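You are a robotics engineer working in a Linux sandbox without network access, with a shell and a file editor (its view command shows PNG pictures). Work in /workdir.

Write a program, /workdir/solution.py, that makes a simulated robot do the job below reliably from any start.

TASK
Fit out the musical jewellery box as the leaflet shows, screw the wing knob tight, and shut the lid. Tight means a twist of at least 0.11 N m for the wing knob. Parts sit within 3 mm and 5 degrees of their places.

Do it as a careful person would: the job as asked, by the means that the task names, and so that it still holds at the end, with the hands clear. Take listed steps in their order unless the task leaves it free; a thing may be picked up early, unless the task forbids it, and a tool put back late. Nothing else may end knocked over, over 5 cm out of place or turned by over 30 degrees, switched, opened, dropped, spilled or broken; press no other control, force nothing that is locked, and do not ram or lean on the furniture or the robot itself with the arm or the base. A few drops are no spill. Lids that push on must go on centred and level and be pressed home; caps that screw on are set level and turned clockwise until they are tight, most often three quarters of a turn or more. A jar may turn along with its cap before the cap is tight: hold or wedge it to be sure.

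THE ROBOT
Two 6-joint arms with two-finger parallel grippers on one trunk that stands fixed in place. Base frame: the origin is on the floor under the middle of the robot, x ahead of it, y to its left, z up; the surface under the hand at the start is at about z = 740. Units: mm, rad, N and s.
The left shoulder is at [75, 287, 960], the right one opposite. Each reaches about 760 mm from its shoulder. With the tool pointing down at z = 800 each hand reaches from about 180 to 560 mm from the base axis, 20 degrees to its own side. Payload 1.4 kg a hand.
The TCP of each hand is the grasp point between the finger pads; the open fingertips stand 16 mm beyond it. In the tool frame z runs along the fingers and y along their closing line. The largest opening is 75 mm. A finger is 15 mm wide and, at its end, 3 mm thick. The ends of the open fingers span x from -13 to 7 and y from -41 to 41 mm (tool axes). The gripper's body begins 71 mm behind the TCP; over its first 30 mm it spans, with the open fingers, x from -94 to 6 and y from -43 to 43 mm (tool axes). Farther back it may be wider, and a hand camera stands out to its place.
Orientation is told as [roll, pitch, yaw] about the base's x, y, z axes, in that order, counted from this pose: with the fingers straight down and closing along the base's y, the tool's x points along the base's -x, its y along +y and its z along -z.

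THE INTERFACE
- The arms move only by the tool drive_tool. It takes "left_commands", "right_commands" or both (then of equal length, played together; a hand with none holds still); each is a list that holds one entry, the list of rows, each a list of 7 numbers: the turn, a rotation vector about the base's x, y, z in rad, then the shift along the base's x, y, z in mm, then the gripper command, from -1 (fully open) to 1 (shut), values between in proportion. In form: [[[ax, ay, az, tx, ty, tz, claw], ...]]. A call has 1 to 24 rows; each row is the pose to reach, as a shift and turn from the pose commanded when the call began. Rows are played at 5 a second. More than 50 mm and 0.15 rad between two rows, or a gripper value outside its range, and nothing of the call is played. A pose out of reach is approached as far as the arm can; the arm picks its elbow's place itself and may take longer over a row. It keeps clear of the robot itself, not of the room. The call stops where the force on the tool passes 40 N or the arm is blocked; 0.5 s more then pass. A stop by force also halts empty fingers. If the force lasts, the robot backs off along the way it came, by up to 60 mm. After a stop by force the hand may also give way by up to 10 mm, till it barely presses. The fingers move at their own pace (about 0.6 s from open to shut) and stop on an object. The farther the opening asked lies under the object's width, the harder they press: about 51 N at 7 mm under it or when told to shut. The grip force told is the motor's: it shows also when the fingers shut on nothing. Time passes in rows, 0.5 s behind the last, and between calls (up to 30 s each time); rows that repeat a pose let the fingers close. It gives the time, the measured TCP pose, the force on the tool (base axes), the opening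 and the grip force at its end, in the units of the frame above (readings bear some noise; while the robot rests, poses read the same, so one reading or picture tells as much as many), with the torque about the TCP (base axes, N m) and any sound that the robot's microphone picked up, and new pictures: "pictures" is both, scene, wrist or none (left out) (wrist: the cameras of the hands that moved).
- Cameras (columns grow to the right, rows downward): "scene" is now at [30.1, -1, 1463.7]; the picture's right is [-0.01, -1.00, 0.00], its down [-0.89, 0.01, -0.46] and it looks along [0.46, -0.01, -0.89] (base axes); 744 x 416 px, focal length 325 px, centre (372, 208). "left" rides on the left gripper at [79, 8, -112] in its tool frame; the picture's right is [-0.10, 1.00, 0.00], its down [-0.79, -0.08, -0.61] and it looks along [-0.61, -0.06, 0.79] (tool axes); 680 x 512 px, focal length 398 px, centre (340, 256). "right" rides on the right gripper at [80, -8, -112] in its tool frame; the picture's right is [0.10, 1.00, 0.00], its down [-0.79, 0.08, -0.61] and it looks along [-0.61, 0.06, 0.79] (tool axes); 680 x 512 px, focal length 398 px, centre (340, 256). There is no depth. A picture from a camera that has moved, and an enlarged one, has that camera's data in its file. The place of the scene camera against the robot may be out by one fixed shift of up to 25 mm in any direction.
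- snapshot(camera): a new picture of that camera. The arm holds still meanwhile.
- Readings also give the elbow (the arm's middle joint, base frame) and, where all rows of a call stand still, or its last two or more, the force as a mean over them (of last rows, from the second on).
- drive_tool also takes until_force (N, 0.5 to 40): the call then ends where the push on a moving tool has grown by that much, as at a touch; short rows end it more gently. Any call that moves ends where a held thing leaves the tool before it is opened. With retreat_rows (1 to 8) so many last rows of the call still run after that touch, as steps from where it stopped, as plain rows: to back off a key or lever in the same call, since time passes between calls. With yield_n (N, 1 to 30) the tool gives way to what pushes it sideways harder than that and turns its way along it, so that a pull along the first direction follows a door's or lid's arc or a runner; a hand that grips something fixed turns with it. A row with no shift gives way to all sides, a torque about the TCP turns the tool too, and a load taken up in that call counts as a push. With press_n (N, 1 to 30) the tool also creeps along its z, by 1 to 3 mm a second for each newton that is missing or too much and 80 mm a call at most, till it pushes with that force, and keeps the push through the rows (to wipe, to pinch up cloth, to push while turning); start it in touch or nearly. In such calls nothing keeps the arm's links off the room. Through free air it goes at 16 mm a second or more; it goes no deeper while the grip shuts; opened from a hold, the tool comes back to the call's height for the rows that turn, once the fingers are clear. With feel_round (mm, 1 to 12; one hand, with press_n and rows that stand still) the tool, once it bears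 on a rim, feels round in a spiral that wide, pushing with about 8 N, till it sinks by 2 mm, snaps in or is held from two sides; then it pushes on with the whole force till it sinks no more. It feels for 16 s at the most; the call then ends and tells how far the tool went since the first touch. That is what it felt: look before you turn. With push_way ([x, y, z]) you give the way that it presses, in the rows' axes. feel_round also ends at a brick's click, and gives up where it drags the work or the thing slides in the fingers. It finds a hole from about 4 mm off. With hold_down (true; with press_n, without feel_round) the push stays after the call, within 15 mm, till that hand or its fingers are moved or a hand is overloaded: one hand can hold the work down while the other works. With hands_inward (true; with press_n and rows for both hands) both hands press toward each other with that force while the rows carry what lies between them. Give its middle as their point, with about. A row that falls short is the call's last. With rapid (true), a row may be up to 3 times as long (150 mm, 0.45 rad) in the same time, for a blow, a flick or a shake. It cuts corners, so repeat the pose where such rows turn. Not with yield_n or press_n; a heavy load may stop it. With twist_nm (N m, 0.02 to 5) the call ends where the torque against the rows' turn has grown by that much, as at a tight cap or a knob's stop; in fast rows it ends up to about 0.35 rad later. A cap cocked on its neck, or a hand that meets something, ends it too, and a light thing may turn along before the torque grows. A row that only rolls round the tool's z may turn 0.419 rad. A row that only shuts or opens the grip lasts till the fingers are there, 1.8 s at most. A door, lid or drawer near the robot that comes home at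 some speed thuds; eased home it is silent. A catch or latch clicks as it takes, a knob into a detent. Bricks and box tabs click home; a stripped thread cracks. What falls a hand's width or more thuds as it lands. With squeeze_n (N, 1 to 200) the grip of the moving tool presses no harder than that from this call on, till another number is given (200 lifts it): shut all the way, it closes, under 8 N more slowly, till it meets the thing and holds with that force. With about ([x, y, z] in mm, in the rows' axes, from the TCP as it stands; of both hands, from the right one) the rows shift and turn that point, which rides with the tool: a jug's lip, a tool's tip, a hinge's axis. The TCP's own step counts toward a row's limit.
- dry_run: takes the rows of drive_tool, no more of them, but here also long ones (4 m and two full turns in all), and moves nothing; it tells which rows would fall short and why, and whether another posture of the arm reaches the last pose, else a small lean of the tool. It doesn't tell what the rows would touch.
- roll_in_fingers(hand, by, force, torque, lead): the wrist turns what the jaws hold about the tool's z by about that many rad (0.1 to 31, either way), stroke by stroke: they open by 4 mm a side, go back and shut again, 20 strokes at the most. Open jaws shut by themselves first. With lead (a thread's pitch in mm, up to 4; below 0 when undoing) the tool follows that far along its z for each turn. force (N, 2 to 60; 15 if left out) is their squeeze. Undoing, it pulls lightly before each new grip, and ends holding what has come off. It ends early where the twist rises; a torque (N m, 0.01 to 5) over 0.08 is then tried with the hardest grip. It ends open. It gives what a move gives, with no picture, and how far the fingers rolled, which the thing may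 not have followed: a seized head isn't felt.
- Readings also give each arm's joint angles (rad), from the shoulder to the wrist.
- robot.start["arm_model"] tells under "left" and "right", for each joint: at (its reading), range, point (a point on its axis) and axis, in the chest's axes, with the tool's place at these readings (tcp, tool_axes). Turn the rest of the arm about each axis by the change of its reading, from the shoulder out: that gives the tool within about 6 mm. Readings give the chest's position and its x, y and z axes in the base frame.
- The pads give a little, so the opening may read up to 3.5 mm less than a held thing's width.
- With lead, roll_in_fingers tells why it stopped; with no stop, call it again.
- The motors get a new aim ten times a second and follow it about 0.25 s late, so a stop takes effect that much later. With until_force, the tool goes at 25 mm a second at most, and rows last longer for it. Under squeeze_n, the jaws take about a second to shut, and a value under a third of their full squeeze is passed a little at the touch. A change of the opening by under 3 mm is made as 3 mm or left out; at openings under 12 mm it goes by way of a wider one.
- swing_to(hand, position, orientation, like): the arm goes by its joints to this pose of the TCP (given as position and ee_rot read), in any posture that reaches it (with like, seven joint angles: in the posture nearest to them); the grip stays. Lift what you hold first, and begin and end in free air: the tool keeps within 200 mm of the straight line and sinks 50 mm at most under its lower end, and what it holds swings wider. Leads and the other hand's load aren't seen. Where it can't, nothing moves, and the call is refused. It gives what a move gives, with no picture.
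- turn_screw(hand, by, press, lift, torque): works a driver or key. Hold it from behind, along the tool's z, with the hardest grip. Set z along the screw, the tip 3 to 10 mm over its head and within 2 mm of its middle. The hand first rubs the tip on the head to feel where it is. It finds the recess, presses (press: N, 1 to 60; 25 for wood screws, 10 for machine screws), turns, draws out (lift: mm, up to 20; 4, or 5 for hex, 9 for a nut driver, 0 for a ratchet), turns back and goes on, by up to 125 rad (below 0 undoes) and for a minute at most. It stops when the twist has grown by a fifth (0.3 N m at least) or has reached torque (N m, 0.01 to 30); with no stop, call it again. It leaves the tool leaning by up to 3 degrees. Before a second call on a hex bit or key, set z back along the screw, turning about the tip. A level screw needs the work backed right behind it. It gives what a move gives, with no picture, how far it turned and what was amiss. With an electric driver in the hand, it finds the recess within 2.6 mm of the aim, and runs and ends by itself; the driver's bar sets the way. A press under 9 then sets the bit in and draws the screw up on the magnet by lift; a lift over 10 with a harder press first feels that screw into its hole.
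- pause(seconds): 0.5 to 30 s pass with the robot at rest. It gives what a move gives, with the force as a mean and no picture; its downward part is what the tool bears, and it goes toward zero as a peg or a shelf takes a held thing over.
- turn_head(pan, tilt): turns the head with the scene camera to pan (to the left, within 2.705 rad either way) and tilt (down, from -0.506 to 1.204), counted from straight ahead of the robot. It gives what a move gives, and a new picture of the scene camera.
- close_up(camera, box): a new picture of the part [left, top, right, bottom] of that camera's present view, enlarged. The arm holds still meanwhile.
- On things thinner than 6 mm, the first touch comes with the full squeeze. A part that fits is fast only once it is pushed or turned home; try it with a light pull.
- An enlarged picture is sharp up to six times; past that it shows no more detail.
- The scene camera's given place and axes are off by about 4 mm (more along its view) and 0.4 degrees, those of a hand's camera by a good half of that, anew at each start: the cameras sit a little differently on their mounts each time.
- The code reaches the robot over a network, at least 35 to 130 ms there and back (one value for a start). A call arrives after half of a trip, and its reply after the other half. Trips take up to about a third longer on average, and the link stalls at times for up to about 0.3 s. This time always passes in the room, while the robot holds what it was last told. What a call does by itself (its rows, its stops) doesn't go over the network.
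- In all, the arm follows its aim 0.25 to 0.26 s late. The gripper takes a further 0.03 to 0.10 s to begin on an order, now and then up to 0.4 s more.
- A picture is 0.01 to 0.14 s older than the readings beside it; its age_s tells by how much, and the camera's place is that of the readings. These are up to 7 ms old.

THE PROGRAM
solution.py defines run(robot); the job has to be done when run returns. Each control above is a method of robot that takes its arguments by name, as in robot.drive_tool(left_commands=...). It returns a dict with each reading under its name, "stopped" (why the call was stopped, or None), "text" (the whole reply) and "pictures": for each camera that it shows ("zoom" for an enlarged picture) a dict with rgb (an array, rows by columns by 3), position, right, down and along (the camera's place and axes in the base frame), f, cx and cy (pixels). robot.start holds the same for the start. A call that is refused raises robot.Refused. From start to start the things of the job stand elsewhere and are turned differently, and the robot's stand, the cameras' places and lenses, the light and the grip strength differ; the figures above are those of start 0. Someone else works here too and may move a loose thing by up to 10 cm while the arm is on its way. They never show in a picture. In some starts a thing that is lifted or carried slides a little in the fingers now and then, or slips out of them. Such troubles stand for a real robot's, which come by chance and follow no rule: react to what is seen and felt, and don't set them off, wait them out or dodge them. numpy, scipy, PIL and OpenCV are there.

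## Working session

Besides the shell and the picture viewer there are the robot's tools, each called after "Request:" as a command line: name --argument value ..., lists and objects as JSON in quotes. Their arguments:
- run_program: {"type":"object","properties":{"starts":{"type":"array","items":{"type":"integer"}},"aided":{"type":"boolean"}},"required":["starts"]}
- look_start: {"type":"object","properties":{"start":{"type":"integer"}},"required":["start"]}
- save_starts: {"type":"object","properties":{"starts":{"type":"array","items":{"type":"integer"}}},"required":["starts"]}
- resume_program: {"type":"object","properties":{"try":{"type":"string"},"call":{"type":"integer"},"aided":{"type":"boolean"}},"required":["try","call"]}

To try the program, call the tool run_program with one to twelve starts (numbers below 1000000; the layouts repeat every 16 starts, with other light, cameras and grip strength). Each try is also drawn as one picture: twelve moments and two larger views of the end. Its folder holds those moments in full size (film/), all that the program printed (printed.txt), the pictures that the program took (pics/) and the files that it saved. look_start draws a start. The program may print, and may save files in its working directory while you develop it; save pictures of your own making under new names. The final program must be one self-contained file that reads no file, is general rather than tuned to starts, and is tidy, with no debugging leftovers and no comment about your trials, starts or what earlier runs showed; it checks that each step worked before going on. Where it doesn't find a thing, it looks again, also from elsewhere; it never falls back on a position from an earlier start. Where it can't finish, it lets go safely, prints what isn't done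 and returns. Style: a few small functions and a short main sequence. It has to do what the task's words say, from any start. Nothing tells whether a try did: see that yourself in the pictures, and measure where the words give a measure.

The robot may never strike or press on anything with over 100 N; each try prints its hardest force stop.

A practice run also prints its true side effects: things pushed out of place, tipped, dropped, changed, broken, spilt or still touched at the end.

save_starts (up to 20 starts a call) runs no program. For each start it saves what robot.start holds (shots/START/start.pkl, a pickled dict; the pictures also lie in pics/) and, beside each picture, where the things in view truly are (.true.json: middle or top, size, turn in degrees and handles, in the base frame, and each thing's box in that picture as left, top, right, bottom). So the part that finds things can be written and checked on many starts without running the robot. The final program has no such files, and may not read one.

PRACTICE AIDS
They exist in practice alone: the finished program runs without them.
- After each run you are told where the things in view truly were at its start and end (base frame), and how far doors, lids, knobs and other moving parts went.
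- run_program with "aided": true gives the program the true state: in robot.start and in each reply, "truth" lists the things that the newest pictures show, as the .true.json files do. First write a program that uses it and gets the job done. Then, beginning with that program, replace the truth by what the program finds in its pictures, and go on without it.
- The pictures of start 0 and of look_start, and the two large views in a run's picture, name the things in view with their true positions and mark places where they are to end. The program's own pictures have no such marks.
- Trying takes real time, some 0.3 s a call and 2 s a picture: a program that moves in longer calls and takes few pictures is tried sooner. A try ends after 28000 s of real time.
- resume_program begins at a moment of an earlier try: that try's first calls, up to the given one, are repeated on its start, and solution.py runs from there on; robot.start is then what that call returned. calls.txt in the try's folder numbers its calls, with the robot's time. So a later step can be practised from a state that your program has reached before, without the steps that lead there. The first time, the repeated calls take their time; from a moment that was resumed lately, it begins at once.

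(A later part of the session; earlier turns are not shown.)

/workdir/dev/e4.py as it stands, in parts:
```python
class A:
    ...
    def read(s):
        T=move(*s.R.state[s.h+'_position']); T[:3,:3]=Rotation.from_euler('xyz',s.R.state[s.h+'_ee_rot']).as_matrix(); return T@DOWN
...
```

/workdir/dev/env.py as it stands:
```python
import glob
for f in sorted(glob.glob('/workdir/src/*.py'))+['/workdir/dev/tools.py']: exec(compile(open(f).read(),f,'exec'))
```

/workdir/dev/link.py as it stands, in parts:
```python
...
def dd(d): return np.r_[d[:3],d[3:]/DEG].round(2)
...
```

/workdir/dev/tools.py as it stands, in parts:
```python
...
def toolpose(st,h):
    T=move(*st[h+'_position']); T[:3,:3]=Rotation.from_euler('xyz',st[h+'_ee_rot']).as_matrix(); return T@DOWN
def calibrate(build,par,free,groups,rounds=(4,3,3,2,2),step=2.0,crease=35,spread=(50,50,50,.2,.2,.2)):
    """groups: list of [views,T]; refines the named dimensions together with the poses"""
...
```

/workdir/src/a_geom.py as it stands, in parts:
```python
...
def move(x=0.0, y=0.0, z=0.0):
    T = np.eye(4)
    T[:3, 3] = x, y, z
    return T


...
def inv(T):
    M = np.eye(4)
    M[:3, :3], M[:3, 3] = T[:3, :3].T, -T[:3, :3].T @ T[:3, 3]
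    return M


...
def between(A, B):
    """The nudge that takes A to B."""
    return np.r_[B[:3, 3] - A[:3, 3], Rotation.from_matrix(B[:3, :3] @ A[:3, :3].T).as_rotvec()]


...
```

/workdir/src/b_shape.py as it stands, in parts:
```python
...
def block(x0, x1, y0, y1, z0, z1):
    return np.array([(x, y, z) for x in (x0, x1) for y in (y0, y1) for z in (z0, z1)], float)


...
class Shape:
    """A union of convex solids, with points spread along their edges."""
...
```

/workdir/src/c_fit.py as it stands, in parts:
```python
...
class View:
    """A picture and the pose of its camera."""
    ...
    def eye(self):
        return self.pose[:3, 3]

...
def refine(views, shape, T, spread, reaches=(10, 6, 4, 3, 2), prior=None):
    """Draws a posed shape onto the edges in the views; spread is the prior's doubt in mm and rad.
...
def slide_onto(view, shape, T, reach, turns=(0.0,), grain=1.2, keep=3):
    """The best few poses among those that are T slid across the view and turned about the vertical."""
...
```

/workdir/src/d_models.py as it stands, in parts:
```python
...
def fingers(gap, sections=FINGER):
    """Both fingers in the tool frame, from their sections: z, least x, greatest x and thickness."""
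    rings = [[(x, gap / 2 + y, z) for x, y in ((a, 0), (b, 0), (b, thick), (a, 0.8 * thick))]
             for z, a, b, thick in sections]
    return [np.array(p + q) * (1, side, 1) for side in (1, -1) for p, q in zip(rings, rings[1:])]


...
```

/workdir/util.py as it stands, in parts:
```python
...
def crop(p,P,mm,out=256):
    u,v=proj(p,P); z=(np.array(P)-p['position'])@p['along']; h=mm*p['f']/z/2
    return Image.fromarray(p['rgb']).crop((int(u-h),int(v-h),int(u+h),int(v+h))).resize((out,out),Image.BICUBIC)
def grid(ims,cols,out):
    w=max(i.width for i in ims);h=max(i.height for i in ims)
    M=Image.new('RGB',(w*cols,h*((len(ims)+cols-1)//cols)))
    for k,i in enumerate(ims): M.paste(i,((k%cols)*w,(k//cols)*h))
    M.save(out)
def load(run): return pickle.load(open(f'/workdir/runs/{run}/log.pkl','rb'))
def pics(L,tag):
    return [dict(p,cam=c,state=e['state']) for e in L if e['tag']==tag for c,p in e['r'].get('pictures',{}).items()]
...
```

View /tmp/a.png

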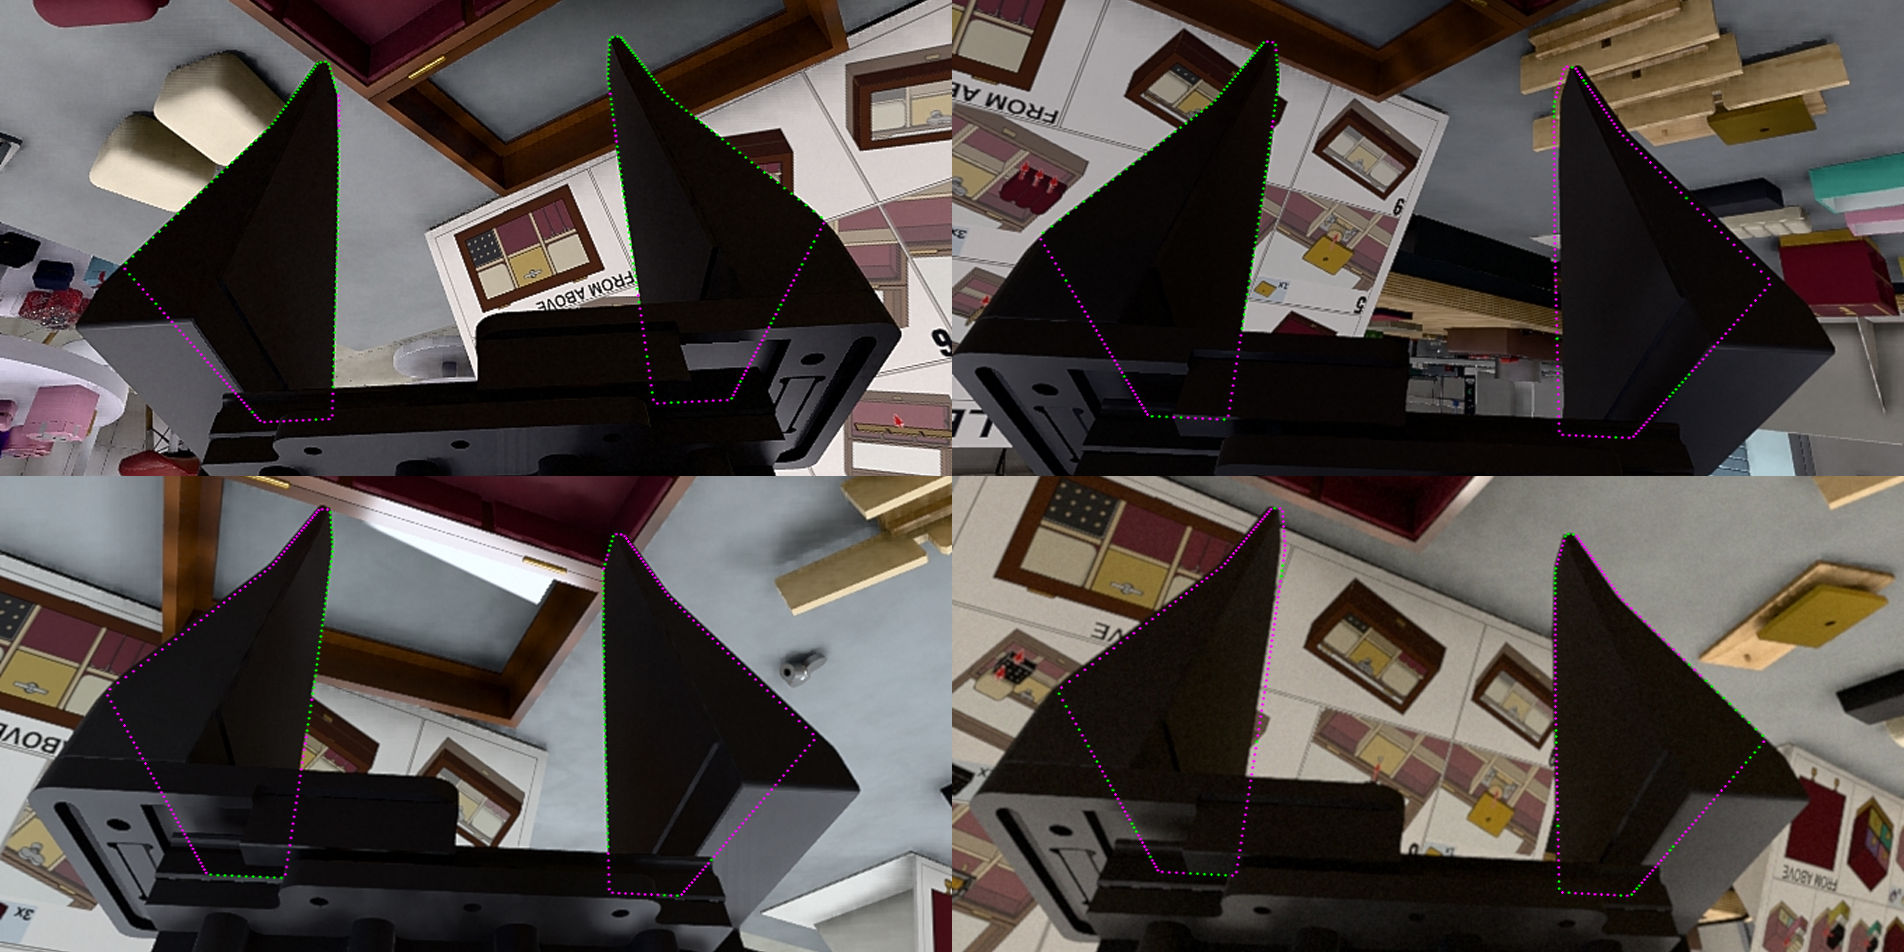

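```bash
cd /workdir && cat > /tmp/h3.py <<'E'
exec(open('/workdir/dev/env.py').read())
I=np.eye(4); h=sys.argv[1]
def fg(a0=-5.9,b0=6.2,t0=2.68,z1=-14.1,a1=-27.6,t1=6.1,a2=-51.3,t2=21.5,b1=8.5,g=75,g1=0):
    return fingers(g,((15.7,a0,b0,t0),(z1,a1,b1,t1),(-51.3,a2,8.5,t2)))
cut=Shape([block(-70,20,-70,70,-60,-46)])
G=[]
F=Shape(fg(),1.5,170)
for s in range(100,108):
    L=load(f'012_start{s}'); PP=pics(L,'park_'+h)+pics(L,'box_'+h); V=[View(p,inv(toolpose(p['state'],h))) for p in PP]
    for v in V: v.blockers=[(cut,I,0)]
    c=slide_onto(V[1],F,I,8,grain=.3)
    D,sup,_=max((refine(V,F,M@move(*o),(3,3,3,.01,.01,.01),(12,8,6,4,3,2),prior=I) for M in c for o in ((0,0,0),(-2,0,3),(2,0,-3))),key=lambda r:r[1])
    each=[dd(between(D,refine([v],F,D,(3,3,3,.01,.01,.01),(6,4,3,2),prior=I)[0]))[:3] for v in V]
    print(s,h,PP[1]['state'][h+'_finger_gap'],dd(between(I,D)),'%.2f'%sup,np.abs(each).max(0)); G.append([V,D,I,(3,3,3,.01,.01,.01)])
import inspect
par={k:v.default for k,v in inspect.signature(fg).parameters.items()}
par=calibrate(fg,par,['a0','b0','t0','z1','a1','t1','a2','t2','g'],G,(6,4,3,2),1.5,170)
F=Shape(fg(**par),1.5,170)
print([round(refine(g[0],F,g[1],g[3],(2,),I)[1],2) for g in G]); print(np.array([dd(between(I,g[1])) for g in G]).mean(0),np.array([dd(between(I,g[1])) for g in G]).std(0))
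E
(python3 /tmp/h3.py left > /tmp/o1 & python3 /tmp/h3.py right > /tmp/o2; wait; cat /tmp/o1 /tmp/o2 | tr -s ' ')
```

```text
100 left 74.9 [-1.45 -1.99 0.41 0.27 0.03 0.07] 0.65 [0.45 0.46 0.15]
101 left 75.2 [ 0.52 2.17 -4.32 -0.01 0.01 0.19] 0.69 [0.21 0.22 0.98]
102 left 75.0 [ 0.77 -2.29 0.63 0.2 -0.27 0.23] 0.78 [0.15 0.16 0.57]
103 left 75.0 [-0.29 0.6 0.5 0.33 0.14 0.07] 0.78 [0.22 0.29 0.32]
104 left 75.0 [-3.53 0.26 3.63 0.08 -0.12 0.19] 0.76 [0.3 0.27 0.38]
105 left 75.0 [ 2.16 0.68 0.14 0.16 0.28 -0.1 ] 0.67 [0.39 0.29 0.38]
106 left 75.0 [ 3.88 0.48 -5.75 0.33 -0.13 0.06] 0.70 [0.55 0.3 0.28]
107 left 75.0 [ 1.25 0.8 0.87 0.05 0.08 -0.03] 0.77 [0.21 0.23 0.5 ]
{'a0': -3.09, 'b0': 8.17, 't0': 2.73, 'z1': -11.77, 'a1': -26.42, 't1': 7.47, 'a2': -51.3, 't2': 23.99, 'b1': 8.5, 'g': 75.67, 'g1': 0.0} rms 0.06
[0.66, 0.7, 0.8, 0.8, 0.78, 0.68, 0.72, 0.79]
[-2.23 -0.06 0.55 0. 0.02 0.09] [2.18 1.42 2.9 0.16 0.18 0.11]
100 right 74.9 [ 0.13 -2.19 -5.41 -0.09 -0.14 -0.06] 0.50 [2.18 1. 5.35]
101 right 75.2 [-0.51 -1.61 0.74 -0.05 -0.04 -0.11] 0.60 [0.89 0.52 0.42]
102 right 75.0 [-1.49 -2.24 0.29 -0.26 -0.02 0.11] 0.47 [1.22 0.8 1.22]
103 right 75.0 [-3.07 -0.12 2.04 -0.33 -0.12 0.12] 0.55 [0.94 0.59 0.16]
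104 right 75.0 [-3.67 1.71 -2.1 0.01 0.02 -0.11] 0.59 [0.88 0.6 0.82]
105 right 75.0 [-2.81 3.31 -1.88 0.16 -0.04 -0.14] 0.44 [1.36 1.32 1.74]
106 right 75.0 [ 2.05 0.64 0.53 -0.11 0.24 -0.22] 0.50 [1.08 1.02 0.72]
107 right 75.0 [-2.65 -2.39 -0.25 0.22 -0.32 -0.29] 0.47 [0.68 1.61 0.23]
{'a0': -4.11, 'b0': 7.23, 't0': 2.69, 'z1': -12.88, 'a1': -28.96, 't1': 6.83, 'a2': -51.3, 't2': 22.82, 'b1': 8.5, 'g': 76.17, 'g1': 0.0} rms 0.08
[0.51, 0.61, 0.46, 0.56, 0.58, 0.44, 0.51, 0.54]
[-3.56 -0.36 0.77 -0.18 0.04 -0.12] [1.88 2.08 2.26 0.27 0.19 0.07]
```

```bash
cd /workdir && cat > /tmp/h4.py <<'E'
exec(open('/workdir/dev/env.py').read())
for s in (100,102,105):
    L=load(f'012_start{s}')
    for h in ('left','right'):
        PP=pics(L,'park_'+h)+pics(L,'box_'+h); M=[inv(toolpose(p['state'],h))@View(p).pose for p in PP]
        print(s,h,M[0][:3,3],[dd(between(M[0],m)) for m in M[1:]],[p['f'] for p in PP])
print({k:v for k,v in PP[1].items() if k not in('rgb','state')}); print([e['r'].keys() for e in L if e['tag']=='box_right'][0])
ims=[Image.fromarray(np.dstack([p['rgb'][...,1] for p in PP[1:4]])).point(lambda v:min(255,v*2)).crop((100,170,600,400)).resize((1000,460)) for PP in (pics(L,'park_'+h)+pics(L,'box_'+h) for h in ('left','right'))]
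grid(ims,2,'/tmp/a.png')
E
python3 /tmp/h4.py | tr -s ' '
```

```text
100 left [ 80.09 8.27 -111.45] [array([-0.22, -0.43, 0.04, 0.04, 0.02, -0.03]), array([-0.54, -0.89, 0.05, 0.01, -0.09, -0.06]), array([-0.73, -0.1 , -0.21, 0.05, 0.04, -0.03])] [398.1, 398.1, 398.1, 398.1]
100 right [ 79.61 -8.78 -111.46] [array([ 1.1 , 1.07, -0.6 , -0.04, 0.11, 0.1 ]), array([ 0.37, -0.11, -0.93, -0.02, 0.08, 0.04]), array([ 0.62, 1.81, -0.28, -0.17, 0.04, 0.01])] [398.1, 398.1, 398.1, 398.1]
102 left [ 79.88 7.86 -111.57] [array([-0.1 , -0.41, -0.24, -0.23, 0.08, 0.09]), array([-0.43, -0.3 , 0.16, -0.15, 0.19, 0.09]), array([-0.17, 0.1 , 0.34, -0.17, -0.05, 0.13])] [398.1, 398.1, 398.1, 398.1]
102 right [ 78.79 -7.99 -111.31] [array([ 0.68, -0.97, -0.4 , 0.04, -0.22, -0.12]), array([-0.17, -0.26, -0.12, -0.13, -0.19, -0.12]), array([ 1.13, -0.43, 0. , 0.15, -0.13, -0.17])] [398.1, 398.1, 398.1, 398.1]
105 left [ 79.66 7.34 -111. ] [array([-0.07, 0.46, -0.56, 0.02, 0.28, 0.05]), array([-0.29, 0.8 , -0.16, 0.28, 0.36, 0.02]), array([-0.27, 0.67, -0.57, 0.01, 0.16, 0.02])] [398.1, 398.1, 398.1, 398.1]
105 right [ 80.62 -8.03 -111.9 ] [array([-0.75, 1.46, 0.6 , 0.02, -0.21, -0.03]), array([-0.43, 0.8 , 0.56, 0.03, -0.03, -0.04]), array([-2.03, 1.26, 0.28, 0.13, -0.24, -0.09])] [398.1, 398.1, 398.1, 398.1]
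{'position': array([ 331. , -178.7, 1000.3]), 'right': array([-0.52, 0.86, 0. ]), 'down': array([0.68, 0.41, 0.61]), 'along': array([ 0.52, 0.32, -0.79]), 'f': 398.1, 'cx': 340.0, 'cy': 256.0, 'age_s': 0.033, 'cam': 'right'}
dict_keys(['stopped', 'text', 'taken', 'truth', 'pictures'])
```

View /tmp/a.png

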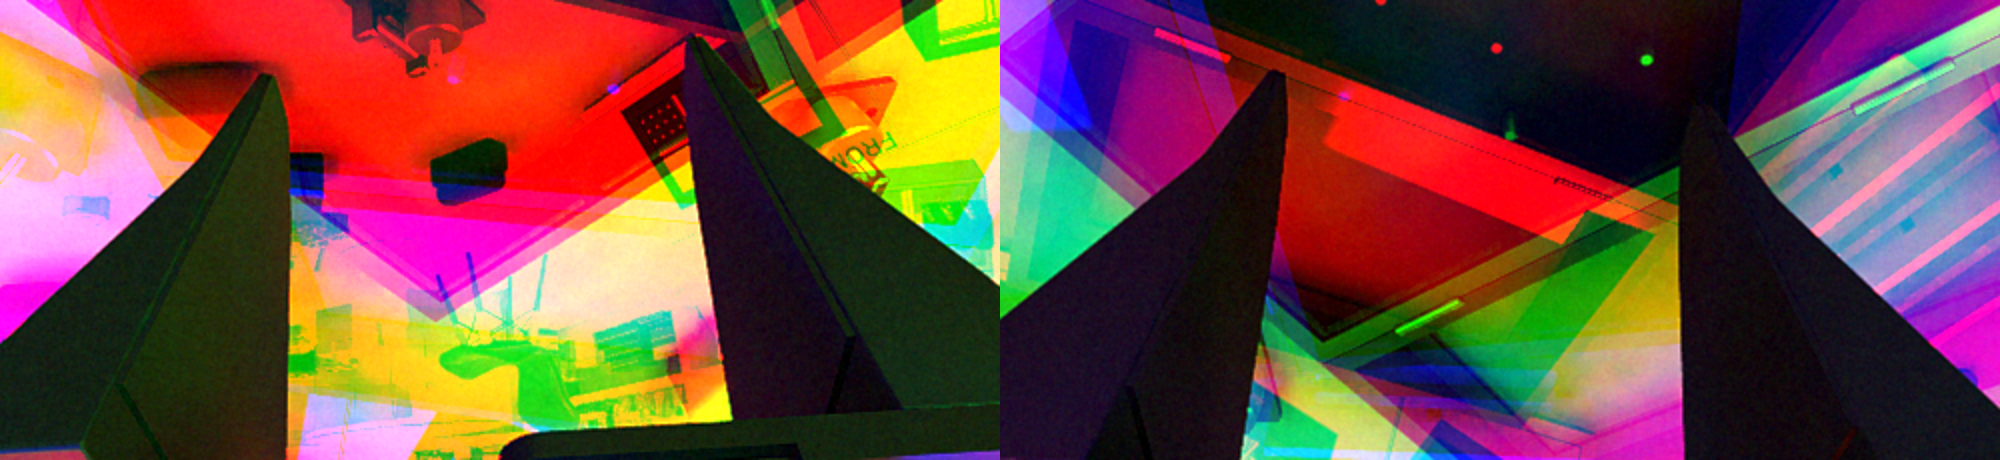

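```bash
cd /workdir; ls; ls src dev runs; wc -l src/*.py dev/*.py
```

```text
d0
dev
mont.py
pics
runs
shots
solution.py
src
start0
util.py
dev:
an2.py
base0.py
base1.py
c_box.py
c_box2.py
c_err.py
c_grip.py
c_parts.py
e1.py
e2.py
e3.py
e4.py
e5.py
e6.py
e7.py
env.py
kin0.py
kin1.py
layouts.pkl
layouts.py
link.py
tools.py

runs:
002_start1
003_start0
004_start0
004_start1
004_start2
004_start3
004_start4
004_start5
004_start6
004_start7
005_start10
005_start11
005_start12
005_start13
005_start14
005_start15
005_start8
005_start9
006_start0
007_start0
008_start0
008_start16
009_start1
010_start1
011_start0
012_start100
012_start101
012_start102
012_start103
012_start104
012_start105
012_start106
012_start107

src:
a_geom.py
b_shape.py
c_fit.py
d_models.py
e_arm.py
e_kit.py
f_hand.py
g_find.py
   68 src/a_geom.py
   97 src/b_shape.py
  153 src/c_fit.py
   57 src/d_models.py
   36 src/e_arm.py
   13 src/e_kit.py
   88 src/f_hand.py
   87 src/g_find.py
    4 dev/an2.py
   34 dev/base0.py
   14 dev/base1.py
   32 dev/c_box.py
   15 dev/c_box2.py
   22 dev/c_err.py
   44 dev/c_grip.py
   33 dev/c_parts.py
   29 dev/e1.py
   28 dev/e2.py
   30 dev/e3.py
   41 dev/e4.py
    9 dev/e5.py
   29 dev/e6.py
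   29 dev/e7.py
    2 dev/env.py
   14 dev/kin0.py
   20 dev/kin1.py
   28 dev/layouts.py
   11 dev/link.py
   46 dev/tools.py
 1113 total
```

```bash
cd /workdir; cat src/a_geom.py src/b_shape.py src/c_fit.py
```

```text
from dataclasses import dataclass

import cv2
import numpy as np
from scipy import ndimage
from scipy.spatial import ConvexHull
from scipy.spatial.transform import Rotation

TABLE = 740.0
DEG = np.pi / 180


# ---------------------------------------------------------------- poses

def move(x=0.0, y=0.0, z=0.0):
    T = np.eye(4)
    T[:3, 3] = x, y, z
    return T


def turn(axis, angle):
    i, j = {'x': (1, 2), 'y': (2, 0), 'z': (0, 1)}[axis]
    T = np.eye(4)
    T[i, i] = T[j, j] = np.cos(angle)
    T[j, i], T[i, j] = np.sin(angle), -np.sin(angle)
    return T


def inv(T):
    M = np.eye(4)
    M[:3, :3], M[:3, 3] = T[:3, :3].T, -T[:3, :3].T @ T[:3, 3]
    return M


def apply(T, points):
    return np.asarray(points, float) @ T[:3, :3].T + T[:3, 3]


def nudge(T, d):
    """T shifted by d[:3] and turned about its own origin by d[3:], both in the outer axes."""
    M = T.copy()
    M[:3, :3] = Rotation.from_rotvec(d[3:]).as_matrix() @ T[:3, :3]
    M[:3, 3] += d[:3]
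    return M


def between(A, B):
    """The nudge that takes A to B."""
    return np.r_[B[:3, 3] - A[:3, 3], Rotation.from_matrix(B[:3, :3] @ A[:3, :3].T).as_rotvec()]


def raised(T, height):
    return move(z=height) @ T


def heading(T):
    return np.arctan2(T[1, 0], T[0, 0])


def flat(x, y, yaw, z=TABLE):
    return move(x, y, z) @ turn('z', yaw)


def norm(v):
    return float(np.linalg.norm(v))


DOWN = turn('y', np.pi)


# ---------------------------------------------------------------- shapes

def block(x0, x1, y0, y1, z0, z1):
    return np.array([(x, y, z) for x in (x0, x1) for y in (y0, y1) for z in (z0, z1)], float)


def lathe(profile, x=0.0, y=0.0, sides=24):
    """An upright round body from (radius, height) pairs."""
    a = np.arange(sides) * 2 * np.pi / sides
    return np.array([(x + r * np.cos(t), y + r * np.sin(t), z) for r, z in profile for t in a])


def slab(length, width, radius, profile, sides=4):
    """A body with a rounded oblong plan from (inset, height) pairs."""
    points = []
    for k, (sx, sy) in enumerate(((1, 1), (-1, 1), (-1, -1), (1, -1))):
        for a in (k + np.linspace(0, 1, sides + 1)) * np.pi / 2:
            points += [(sx * (length / 2 - radius) + (radius - inset) * np.cos(a),
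                        sy * (width / 2 - radius) + (radius - inset) * np.sin(a), z) for inset, z in profile]
    return np.array(points)


def disc(radius, x, y, z, sides=16):
    """A hole or a dot, of which only the rim matters."""
    return lathe([(radius, z), (radius, z + 0.05)], x, y, sides)


def plank(corners, thickness=5.1):
    return np.array([(x, y, z) for x, z in corners for y in (-thickness / 2, thickness / 2)])


def rounding(radius, z, way):
    """The (inset, height) pairs of a rounded top (way 1) or bottom (way -1)."""
    return [(radius * (1 - np.cos(a)), z - way * radius * (1 - np.sin(a))) for a in np.linspace(0, np.pi / 2, 4)]


class Shape:
    """A union of convex solids, with points spread along their edges."""

    def __init__(self, solids, step=2.0, crease=35):
        self.solids, self.crease, self.planes, rows = solids, crease, [], []
        self.corners = np.vstack(solids)
        self.radius = np.hypot(*self.corners[:, :2].T).max()
        first = 0
        for corners in solids:
            hull = ConvexHull(corners)
            self.planes.append(np.unique(hull.equations.round(5), axis=0))
            for i, others in enumerate(hull.neighbors):
                for k, j in enumerate(others):
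                    n1, n2 = hull.equations[i, :3], hull.equations[j, :3]
                    if i < j and n1 @ n2 < 0.99999:
                        a, b = np.delete(hull.simplices[i], k)
                        n = max(1, round(norm(corners[b] - corners[a]) / step))
                        rows += [(first + a, first + b, (m + 0.5) / n, *n1, *n2) for m in range(n)]
            first += len(corners)
        rows = np.array(rows)
        self.ends, self.share = rows[:, :2].astype(int), rows[:, 2:3]
        a, b = self.corners[self.ends[:, 0]], self.corners[self.ends[:, 1]]
        self.points = a + (b - a) * self.share
        self.along = (b - a) / np.linalg.norm(b - a, axis=1, keepdims=True)
        self.n1, self.n2 = rows[:, 3:6], rows[:, 6:9]
        self.sharp = (self.n1 * self.n2).sum(1) < np.cos(crease * DEG)
        touching = sum(((self.points @ p[:, :3].T + p[:, 3]).max(1) < 0.02).astype(int) for p in self.planes)
        self.free = touching < 2

    def hides(self, eye, points, margin=-0.05):
        """Which points lie behind or in the shape, grown by margin, as seen from eye."""
        hidden = np.zeros(len(points), bool)
        for p in self.planes:
            at_eye = p[:, :3] @ eye + p[:, 3] - margin
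            at_point = points @ p[:, :3].T + p[:, 3] - margin
            cross = at_eye / (at_eye - at_point + 1e-12)
            enter = np.where((at_eye > 0) & (at_point <= 0), cross, 0).max(1)
            leave = np.where((at_eye <= 0) & (at_point > 0), cross, 1).min(1)
            hidden |= (enter < leave) & ~((at_eye > 0) & (at_point > 0)).any(1)
        return hidden

    def distance(self, points):
        """About how far the nearest of the points lies outside the shape."""
        outside = np.maximum(self.corners.min(0) - points, points - self.corners.max(0)).max(1)
        near = points[outside < 12]
        if not len(near):
            return outside.min()
        return min(12, *((near @ p[:, :3].T + p[:, 3]).max(1).min() for p in self.planes))

    def edges(self, eye):
        """The numbers of the edge points that show from eye."""
        sight = eye - self.points
        f1, f2 = (sight * self.n1).sum(1) > 0, (sight * self.n2).sum(1) > 0
        found = np.flatnonzero(self.free & ((f1 != f2) | (self.sharp & f1)))
        return found[~self.hides(eye, self.points[found])]


def joined(*placed, step=3.0):
    return Shape([apply(T, solid) for shape, T in placed for solid in shape.solids], step)


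# ---------------------------------------------------------------- fitting shapes to pictures

class View:
    """A picture and the pose of its camera."""

    def __init__(self, picture, shift=np.eye(4)):
        self.rgb, self.f = picture['rgb'], picture['f']
        self.centre = np.array([picture['cx'], picture['cy']]) - 0.5
        self.size = np.array(self.rgb.shape[1::-1])
        pose = move(*picture['position'])
        pose[:3, :3] = Rotation.from_matrix(np.c_[picture['right'], picture['down'], picture['along']]).as_matrix()
        self.pose = shift @ pose
        self.tone = cv2.GaussianBlur(np.log(self.rgb.astype(np.float32) + 20), (0, 0), 0.7)
        self.blockers, self.mask = [], np.ones(self.rgb.shape[:2], bool)

    @property
    def eye(self):
        return self.pose[:3, 3]

    def project(self, points):
        p = apply(inv(self.pose), points)
        return self.centre + self.f * p[..., :2] / np.maximum(p[..., 2:], 1)

    def on_level(self, pixels, z):
        rays = np.c_[(np.reshape(pixels, (-1, 2)) - self.centre) / self.f, np.ones(np.size(pixels) // 2)]
        rays = rays @ self.pose[:3, :3].T
        return self.eye + rays * (z - self.eye[2]) / rays[:, 2:]

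    def shows(self, points, border=4):
        uv = self.project(points)
        seen = ((uv > border) & (uv < self.size - 1 - border)).all(1)
        seen[seen] = self.mask[tuple(uv[seen].astype(int).T[::-1])]
        for shape, T, margin in self.blockers:
            seen[seen] = ~shape.hides(apply(inv(T), self.eye), apply(inv(T), points[seen]), margin)
        return seen

    def silhouette(self, shape, T):
        covered = np.zeros(self.mask.shape, np.uint8)
        for solid in shape.solids:
            cv2.fillConvexPoly(covered, cv2.convexHull(self.project(apply(T, solid)).astype(np.int32)), 1)
        return covered > 0

    def sample(self, uv):
        uv = uv.astype(np.float32)
        return cv2.remap(self.tone, uv[..., 0], uv[..., 1], cv2.INTER_LINEAR, borderMode=cv2.BORDER_REPLICATE)


def contrast(step):
    """How much two neighbouring tones differ; a change of hue counts more than one of brightness."""
    grey = step.mean(-1, keepdims=True)
    return np.sqrt(grey[..., 0] ** 2 + 3 * ((step - grey) ** 2).sum(-1))


def outline(view, shape, T):
    """The edge points of a posed shape that the view shows: numbers, places, pixels and unit normals."""
    index = shape.edges(apply(inv(T), view.eye))
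    index = index[view.shows(apply(T, shape.points[index]))]
    points = apply(T, shape.points[index])
    uv = view.project(points)
    tangent = view.project(points + 0.1 * shape.along[index] @ T[:3, :3].T) - uv
    normal = tangent[:, ::-1] * (1, -1) / (np.linalg.norm(tangent, axis=1, keepdims=True) + 1e-9)
    return index, points, uv, normal


def edge_profiles(view, uv, normal, reach):
    """Edge strength, from 0 to 1, at whole pixels along each normal."""
    offsets = np.arange(-reach - 2, reach + 3)
    line = uv[:, None] + offsets[:, None] * normal[:, None]
    side = (normal[:, ::-1] * (1, -1))[:, None]
    tones = [view.sample(line + k * side) for k in (-1.5, 0, 1.5)]
    mean = sum(tones) / 3
    across = contrast(mean[:, 2:] - mean[:, :-2]) / 2
    along = contrast(tones[2] - tones[0])[:, 1:-1] / 3
    strength = np.maximum(across - 0.8 * along - 0.006, 0)
    return strength / (strength + 0.03), across


def match_edges(view, uv, normal, reach):
    """For each point, the offset along its normal to the likeliest edge, and how sure that edge is."""
    strength, across = edge_profiles(view, uv, normal, reach)
    peak = (across[:, 1:-1] >= across[:, 2:]) & (across[:, 1:-1] > across[:, :-2])
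    offsets = np.arange(-reach, reach + 1)
    merit = peak * strength[:, 1:-1] * np.exp(-0.5 * (offsets / (0.7 * reach)) ** 2)
    best, rows = merit.argmax(1), np.arange(len(uv))
    a, b, c = (across[rows, best + k] for k in range(3))
    fine = np.clip(0.5 * (a - c) / (a - 2 * b + c - 1e-9), -0.5, 0.5)
    return offsets[best] + fine, (peak * strength[:, 1:-1])[rows, best]


def refine(views, shape, T, spread, reaches=(10, 6, 4, 3, 2), prior=None):
    """Draws a posed shape onto the edges in the views; spread is the prior's doubt in mm and rad.

    Gives the pose, the share of its outline that is borne out, and the pose's information matrix."""
    prior = T if prior is None else prior
    belief = np.diag(1 / np.asarray(spread, float) ** 2)
    support, information = 0.0, belief
    for reach in reaches:
        rows, offsets, sure = [], [], []
        for view in views:
            _, points, uv, normal = outline(view, shape, T)
            if len(uv):
                offset, weight = match_edges(view, uv, normal, reach)
                local = apply(inv(view.pose), points)
                slope = np.c_[normal, -(normal * local[:, :2]).sum(1) / local[:, 2]] * view.f / local[:, 2:]
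                slope = slope @ view.pose[:3, :3].T
                rows.append(np.c_[slope, np.cross(points - T[:3, 3], slope)])
                offsets.append(offset)
                sure.append(weight)
        if sum(map(len, rows)) < 10:
            return T, 0.0, belief
        rows, offsets, sure = np.vstack(rows), np.concatenate(offsets), np.concatenate(sure)
        d, back = np.zeros(6), between(T, prior)
        for scale in reach * np.array([0.7, 0.45, 0.3, 0.22]):
            weight = sure / (1 + ((offsets - rows @ d) / scale) ** 2) ** 2 / max(1.0, 2 * scale) ** 2
            information = belief + rows.T @ (rows * weight[:, None])
            d = np.linalg.solve(information, rows.T @ (weight * offsets) + belief @ back)
        support = float(np.mean(sure * np.exp(-0.5 * (offsets - rows @ d) ** 2)))
        T = nudge(T, d)
    return T, support, information


def slide_onto(view, shape, T, reach, turns=(0.0,), grain=1.2, keep=3):
    """The best few poses among those that are T slid across the view and turned about the vertical."""
    scale = view.f / apply(inv(view.pose), T[:3, 3])[2]
    cell = max(1.0, grain * scale)
    n = int(np.ceil(reach * scale / cell))
    poses = [nudge(T, np.array([0, 0, 0, 0, 0, angle])) for angle in turns]
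    drawn = [(M, *outline(view, shape, M)[2:]) for M in poses]
    drawn = [item for item in drawn if len(item[1]) > 10]
    if not drawn:
        return []
    spanned = np.vstack([uv for _, uv, _ in drawn])
    corner = spanned.min(0) - (n + 2) * cell
    grid = corner + cell * np.moveaxis(np.indices((np.ptp(spanned, axis=0) / cell).astype(int) + 2 * n + 6), 0, -1)
    grid = grid.transpose(1, 0, 2).astype(np.float32)
    tone = cv2.remap(cv2.GaussianBlur(view.tone, (0, 0), 0.45 * cell), grid, None, cv2.INTER_LINEAR)
    seen = ndimage.minimum_filter(cv2.remap(view.mask.astype(np.uint8), grid, None, cv2.INTER_NEAREST), 5) > 0
    gy, gx = np.gradient(tone, axis=(0, 1))
    slopes = np.array([contrast(gx * np.cos(a) + gy * np.sin(a)) for a in np.arange(8) * np.pi / 8])
    maps = np.maximum(slopes - np.roll(slopes, 4, 0) - 0.006, 0)
    maps = np.where(seen, maps / (maps + 0.04), 0.2).astype(np.float32)
    windows = np.lib.stride_tricks.sliding_window_view(maps, (2 * n + 1, 2 * n + 1), (1, 2))
    found = []
    for M, uv, normal in drawn:
        thin = 1 + len(uv) // 300
        col, row = (np.round((uv[::thin] - corner) / cell).astype(int) - n).T
        sector = np.round(np.arctan2(normal[::thin, 1], normal[::thin, 0]) * 8 / np.pi).astype(int) % 8
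        score = windows[sector, row, col].mean(0)
        for r, c in np.argwhere((score == ndimage.maximum_filter(score, 5)) & (score > 0.75 * score.max())):
            found.append((score[r, c], move(*view.pose[:3, :2] @ (c - n, r - n) * cell / scale) @ M))
    return [M for _, M in sorted(found, key=lambda item: -item[0])[:keep]]
```

```bash
cd /workdir; cat src/d_models.py src/e_arm.py src/e_kit.py
```

```text
# ---------------------------------------------------------------- the gripper and the kit

FINGER = ((15.7, -5.9, 6.2, 2.68), (-14.1, -27.6, 8.5, 6.1), (-51.3, -51.3, 8.5, 21.5), (-69, -64, 8.5, 21.6))


def fingers(gap, sections=FINGER):
    """Both fingers in the tool frame, from their sections: z, least x, greatest x and thickness."""
    rings = [[(x, gap / 2 + y, z) for x, y in ((a, 0), (b, 0), (b, thick), (a, 0.8 * thick))]
             for z, a, b, thick in sections]
    return [np.array(p + q) * (1, side, 1) for side in (1, -1) for p, q in zip(rings, rings[1:])]


def gripper(gap):
    return Shape(fingers(gap) + [block(-94, 9, -gap / 2 - 24, gap / 2 + 24, -80, -68),
                                 block(-94, 6, -50, 50, -105, -78)], step=8)


BOTH = (1, -1)
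HINGE = move(0, 67, 34)
BOX = Shape([block(-105, 105, -60, 60, 0, 5)]
            + [block(-112, 112, 60 * s, 67 * s, 0, 34) for s in BOTH]
            + [block(105 * s, 112 * s, -60, 60, 0, 34) for s in BOTH]
            + [block(a, b, 57 * s, 60 * s, 5, 31) for s in BOTH for a, b in ((-102, -38.2), (-31.8, 31.8), (38.2, 102))]
            + [block(102 * s, 105 * s, 3.2 * t, 60 * t, 5, 31) for s in BOTH for t in BOTH]
            + [lathe([(2.3, 5), (2.3, 13.3), (1.5, 17.3)], 21 * s, 37.5, 12) for s in BOTH]
            + [lathe([(1.8, 71.3 * s - 10), (1.8, 71.3 * s + 10)], 35, 67, 12)[:, ::-1] for s in BOTH], step=3)
LID = Shape([block(-112, 112, a, b, 0, 33) for a, b in ((-134, -127), (-7, -0.15))]
            + [block(105 * s, 112 * s, -127, -7, 0, 33) for s in BOTH]
            + [block(-105, 105, a, b, 29.5, 33) for a, b in ((-127, -117), (-17, -7))]
            + [block(95 * s, 105 * s, -117, -17, 29.5, 33) for s in BOTH], step=4)
LONG_DIVIDER = Shape([plank([(-102.8, 0), (102.8, 0), (104.6, 1.8), (104.6, 12.5), (-104.6, 12.5), (-104.6, 1.8)]),
                      plank([(31.9, 12.5), (31.9, 23.5), (30.7, 26), (-30.7, 26), (-31.9, 23.5), (-31.9, 12.5)])]
                     + [plank([(38.1, 12.5), (104.6, 12.5), (104.6, 26), (39.3, 26), (38.1, 23.5)]) * (s, 1, 1)
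                        for s in BOTH], step=1.5)
SHORT_DIVIDER = Shape([plank([(-59.5, 13.3), (59.5, 13.3), (59.5, 26), (-59.5, 26)])]
                      + [plank([(3, 0), (57.7, 0), (59.5, 1.8), (59.5, 13.3), (3, 13.3)]) * (s, 1, 1) for s in BOTH],
                      step=1.5)
RACK = Shape([block(-45, 45, -62.5, 62.5, 0, 8)]
             + [block(-45, 45, y + 3.1 * s, y + 9.1 * s, 8, 15) for y in (-45, 0, 45) for s in BOTH], step=3)
MOVEMENT = Shape([slab(56, 44, 2, [(0, 0), (0, 4)], 2), lathe([(13, 4), (13, 22), (12, 23)], 0, 8),
                  lathe([(2.55, 23), (2.55, 34), (1.7, 35)], 0, 8, 12),
                  lathe([(5.55, -16.7), (5.55, 16.7)], 11.7, -14.4, 16)[:, ::-1]]
                 + [disc(3, 21 * s, 8, 4) for s in BOTH]
                 + [block(18.9 * s, 23.1 * s, -20, -9, 4, 22.9) for s in BOTH], step=1.5)
COVER = Shape([slab(62, 52.4, 2.2, [(0, 0), (0, 4.8)], 2), disc(3.4, 0, 8, 4.8)], step=1.5)
KNOB = Shape([lathe([(6, 0), (6, 12), (5, 13)]), disc(2.85, 0, 0, -0.05, 12), block(-8.5, 8.5, -2, 2, 13.1, 22)]
             + [lathe([(7.5, -2.03), (7.5, 2.03)], 8.5 * s, 18.5)[:, [0, 2, 1]] for s in BOTH], step=1)
ROLL = Shape([slab(20.7, 53, 2, [(0, 0), (0, 17.6)], 2), slab(20.7, 53.3, 9.5, [(0, 17.6)] + rounding(6, 31.5, 1), 3)],
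             step=1.5, crease=170)
PILLOW = Shape([slab(62, 49, 8.8, rounding(6.1, 0, -1) + rounding(5.8, 34, 1), 3)], step=2)
PAD = Shape([slab(62, 51.8, 1, [(0, 0), (0, 29.2)], 2)]
            + [disc(1.95, 14.2 * i, 13.2 * j, 29.6, 8) for i in (-1.5, -0.5, 0.5, 1.5) for j in (-1, 0, 1)], step=2)
REST = Shape([slab(130, 60, 1.5, [(0, 0), (0, 5)], 1)], step=3)
LEAFLET = Shape([np.array([(x, y + k, z) for x in (-210, 210) for y, z in ((0, 0), (130, 265)) for k in (0, 4)], float)],
                step=5)


# ---------------------------------------------------------------- the arms

SIDE = {'left': -1, 'right': 1}
LOW = np.array([-2.58, -1.53, 0.42, -1.535, 0.035, -2.059])
HIGH = np.array([3.01, 2.05, 3.05, 1.535, 3.106, 2.059])
SLACK = np.array([0.006, 0.022, 0.019, 0.015, 0.012, 0.011])  # rad by which friction holds a joint back
WRIST_TO_TCP = move(44, 0, 166.25)


def forward(side, q):
    s = SIDE[side]
    return (move(60, -300 * s, 960) @ turn('z', s * q[0]) @ move(20) @ turn('y', q[1]) @ move(z=264)
            @ turn('y', q[2]) @ move(-60, 0, 245) @ turn('y', q[3]) @ move(z=74)
            @ turn('x', s * (q[4] - np.pi / 2)) @ turn('z', s * q[5]) @ WRIST_TO_TCP)


def joints(side, T):
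    """The joint angles for a tool pose; out of reach, the elbow comes out below its range."""
    s, forearm = SIDE[side], np.hypot(60, 245)
    wrist = (T @ inv(WRIST_TO_TCP))[:3, 3] - (60, -300 * s, 960)
    swing = np.arctan2(wrist[1], wrist[0])
    B = turn('z', -swing) @ T
    pitch = np.arctan2(B[0, 2], B[2, 2]) % (2 * np.pi)
    out, up = np.hypot(*wrist[:2]) - 20 - 74 * np.sin(pitch), wrist[2] - 74 * np.cos(pitch)
    c = (out ** 2 + up ** 2 - 264 ** 2 - forearm ** 2) / (2 * 264 * forearm)
    bend = np.arccos(np.clip(c, -1, 1))
    shoulder = np.arctan2(out, up) - np.arctan2(forearm * np.sin(bend), 264 + forearm * np.cos(bend))
    elbow = bend + np.arctan2(60, 245)
    return np.array([s * swing, shoulder, elbow - max(c - 1, 0), pitch - shoulder - elbow,
                     np.pi / 2 - s * np.arcsin(np.clip(B[1, 2], -1, 1)), s * np.arctan2(B[1, 0], B[1, 1])])


def leeway(q):
    return float(np.minimum(q - LOW, HIGH - q).min())


@dataclass(eq=False)
class Thing:
    """Something on the table, with what is known of where it is."""
    name: str
    shape: Shape
    colour: str
    width: float  # of its patch of that colour
    share: float  # of its silhouette that has the colour, at least
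    turns: tuple = (0, 360)  # the headings, in degrees, at which it looks different
    rests: tuple = (move(),)  # the ways in which it may lie on the table
    pose: np.ndarray = None
```

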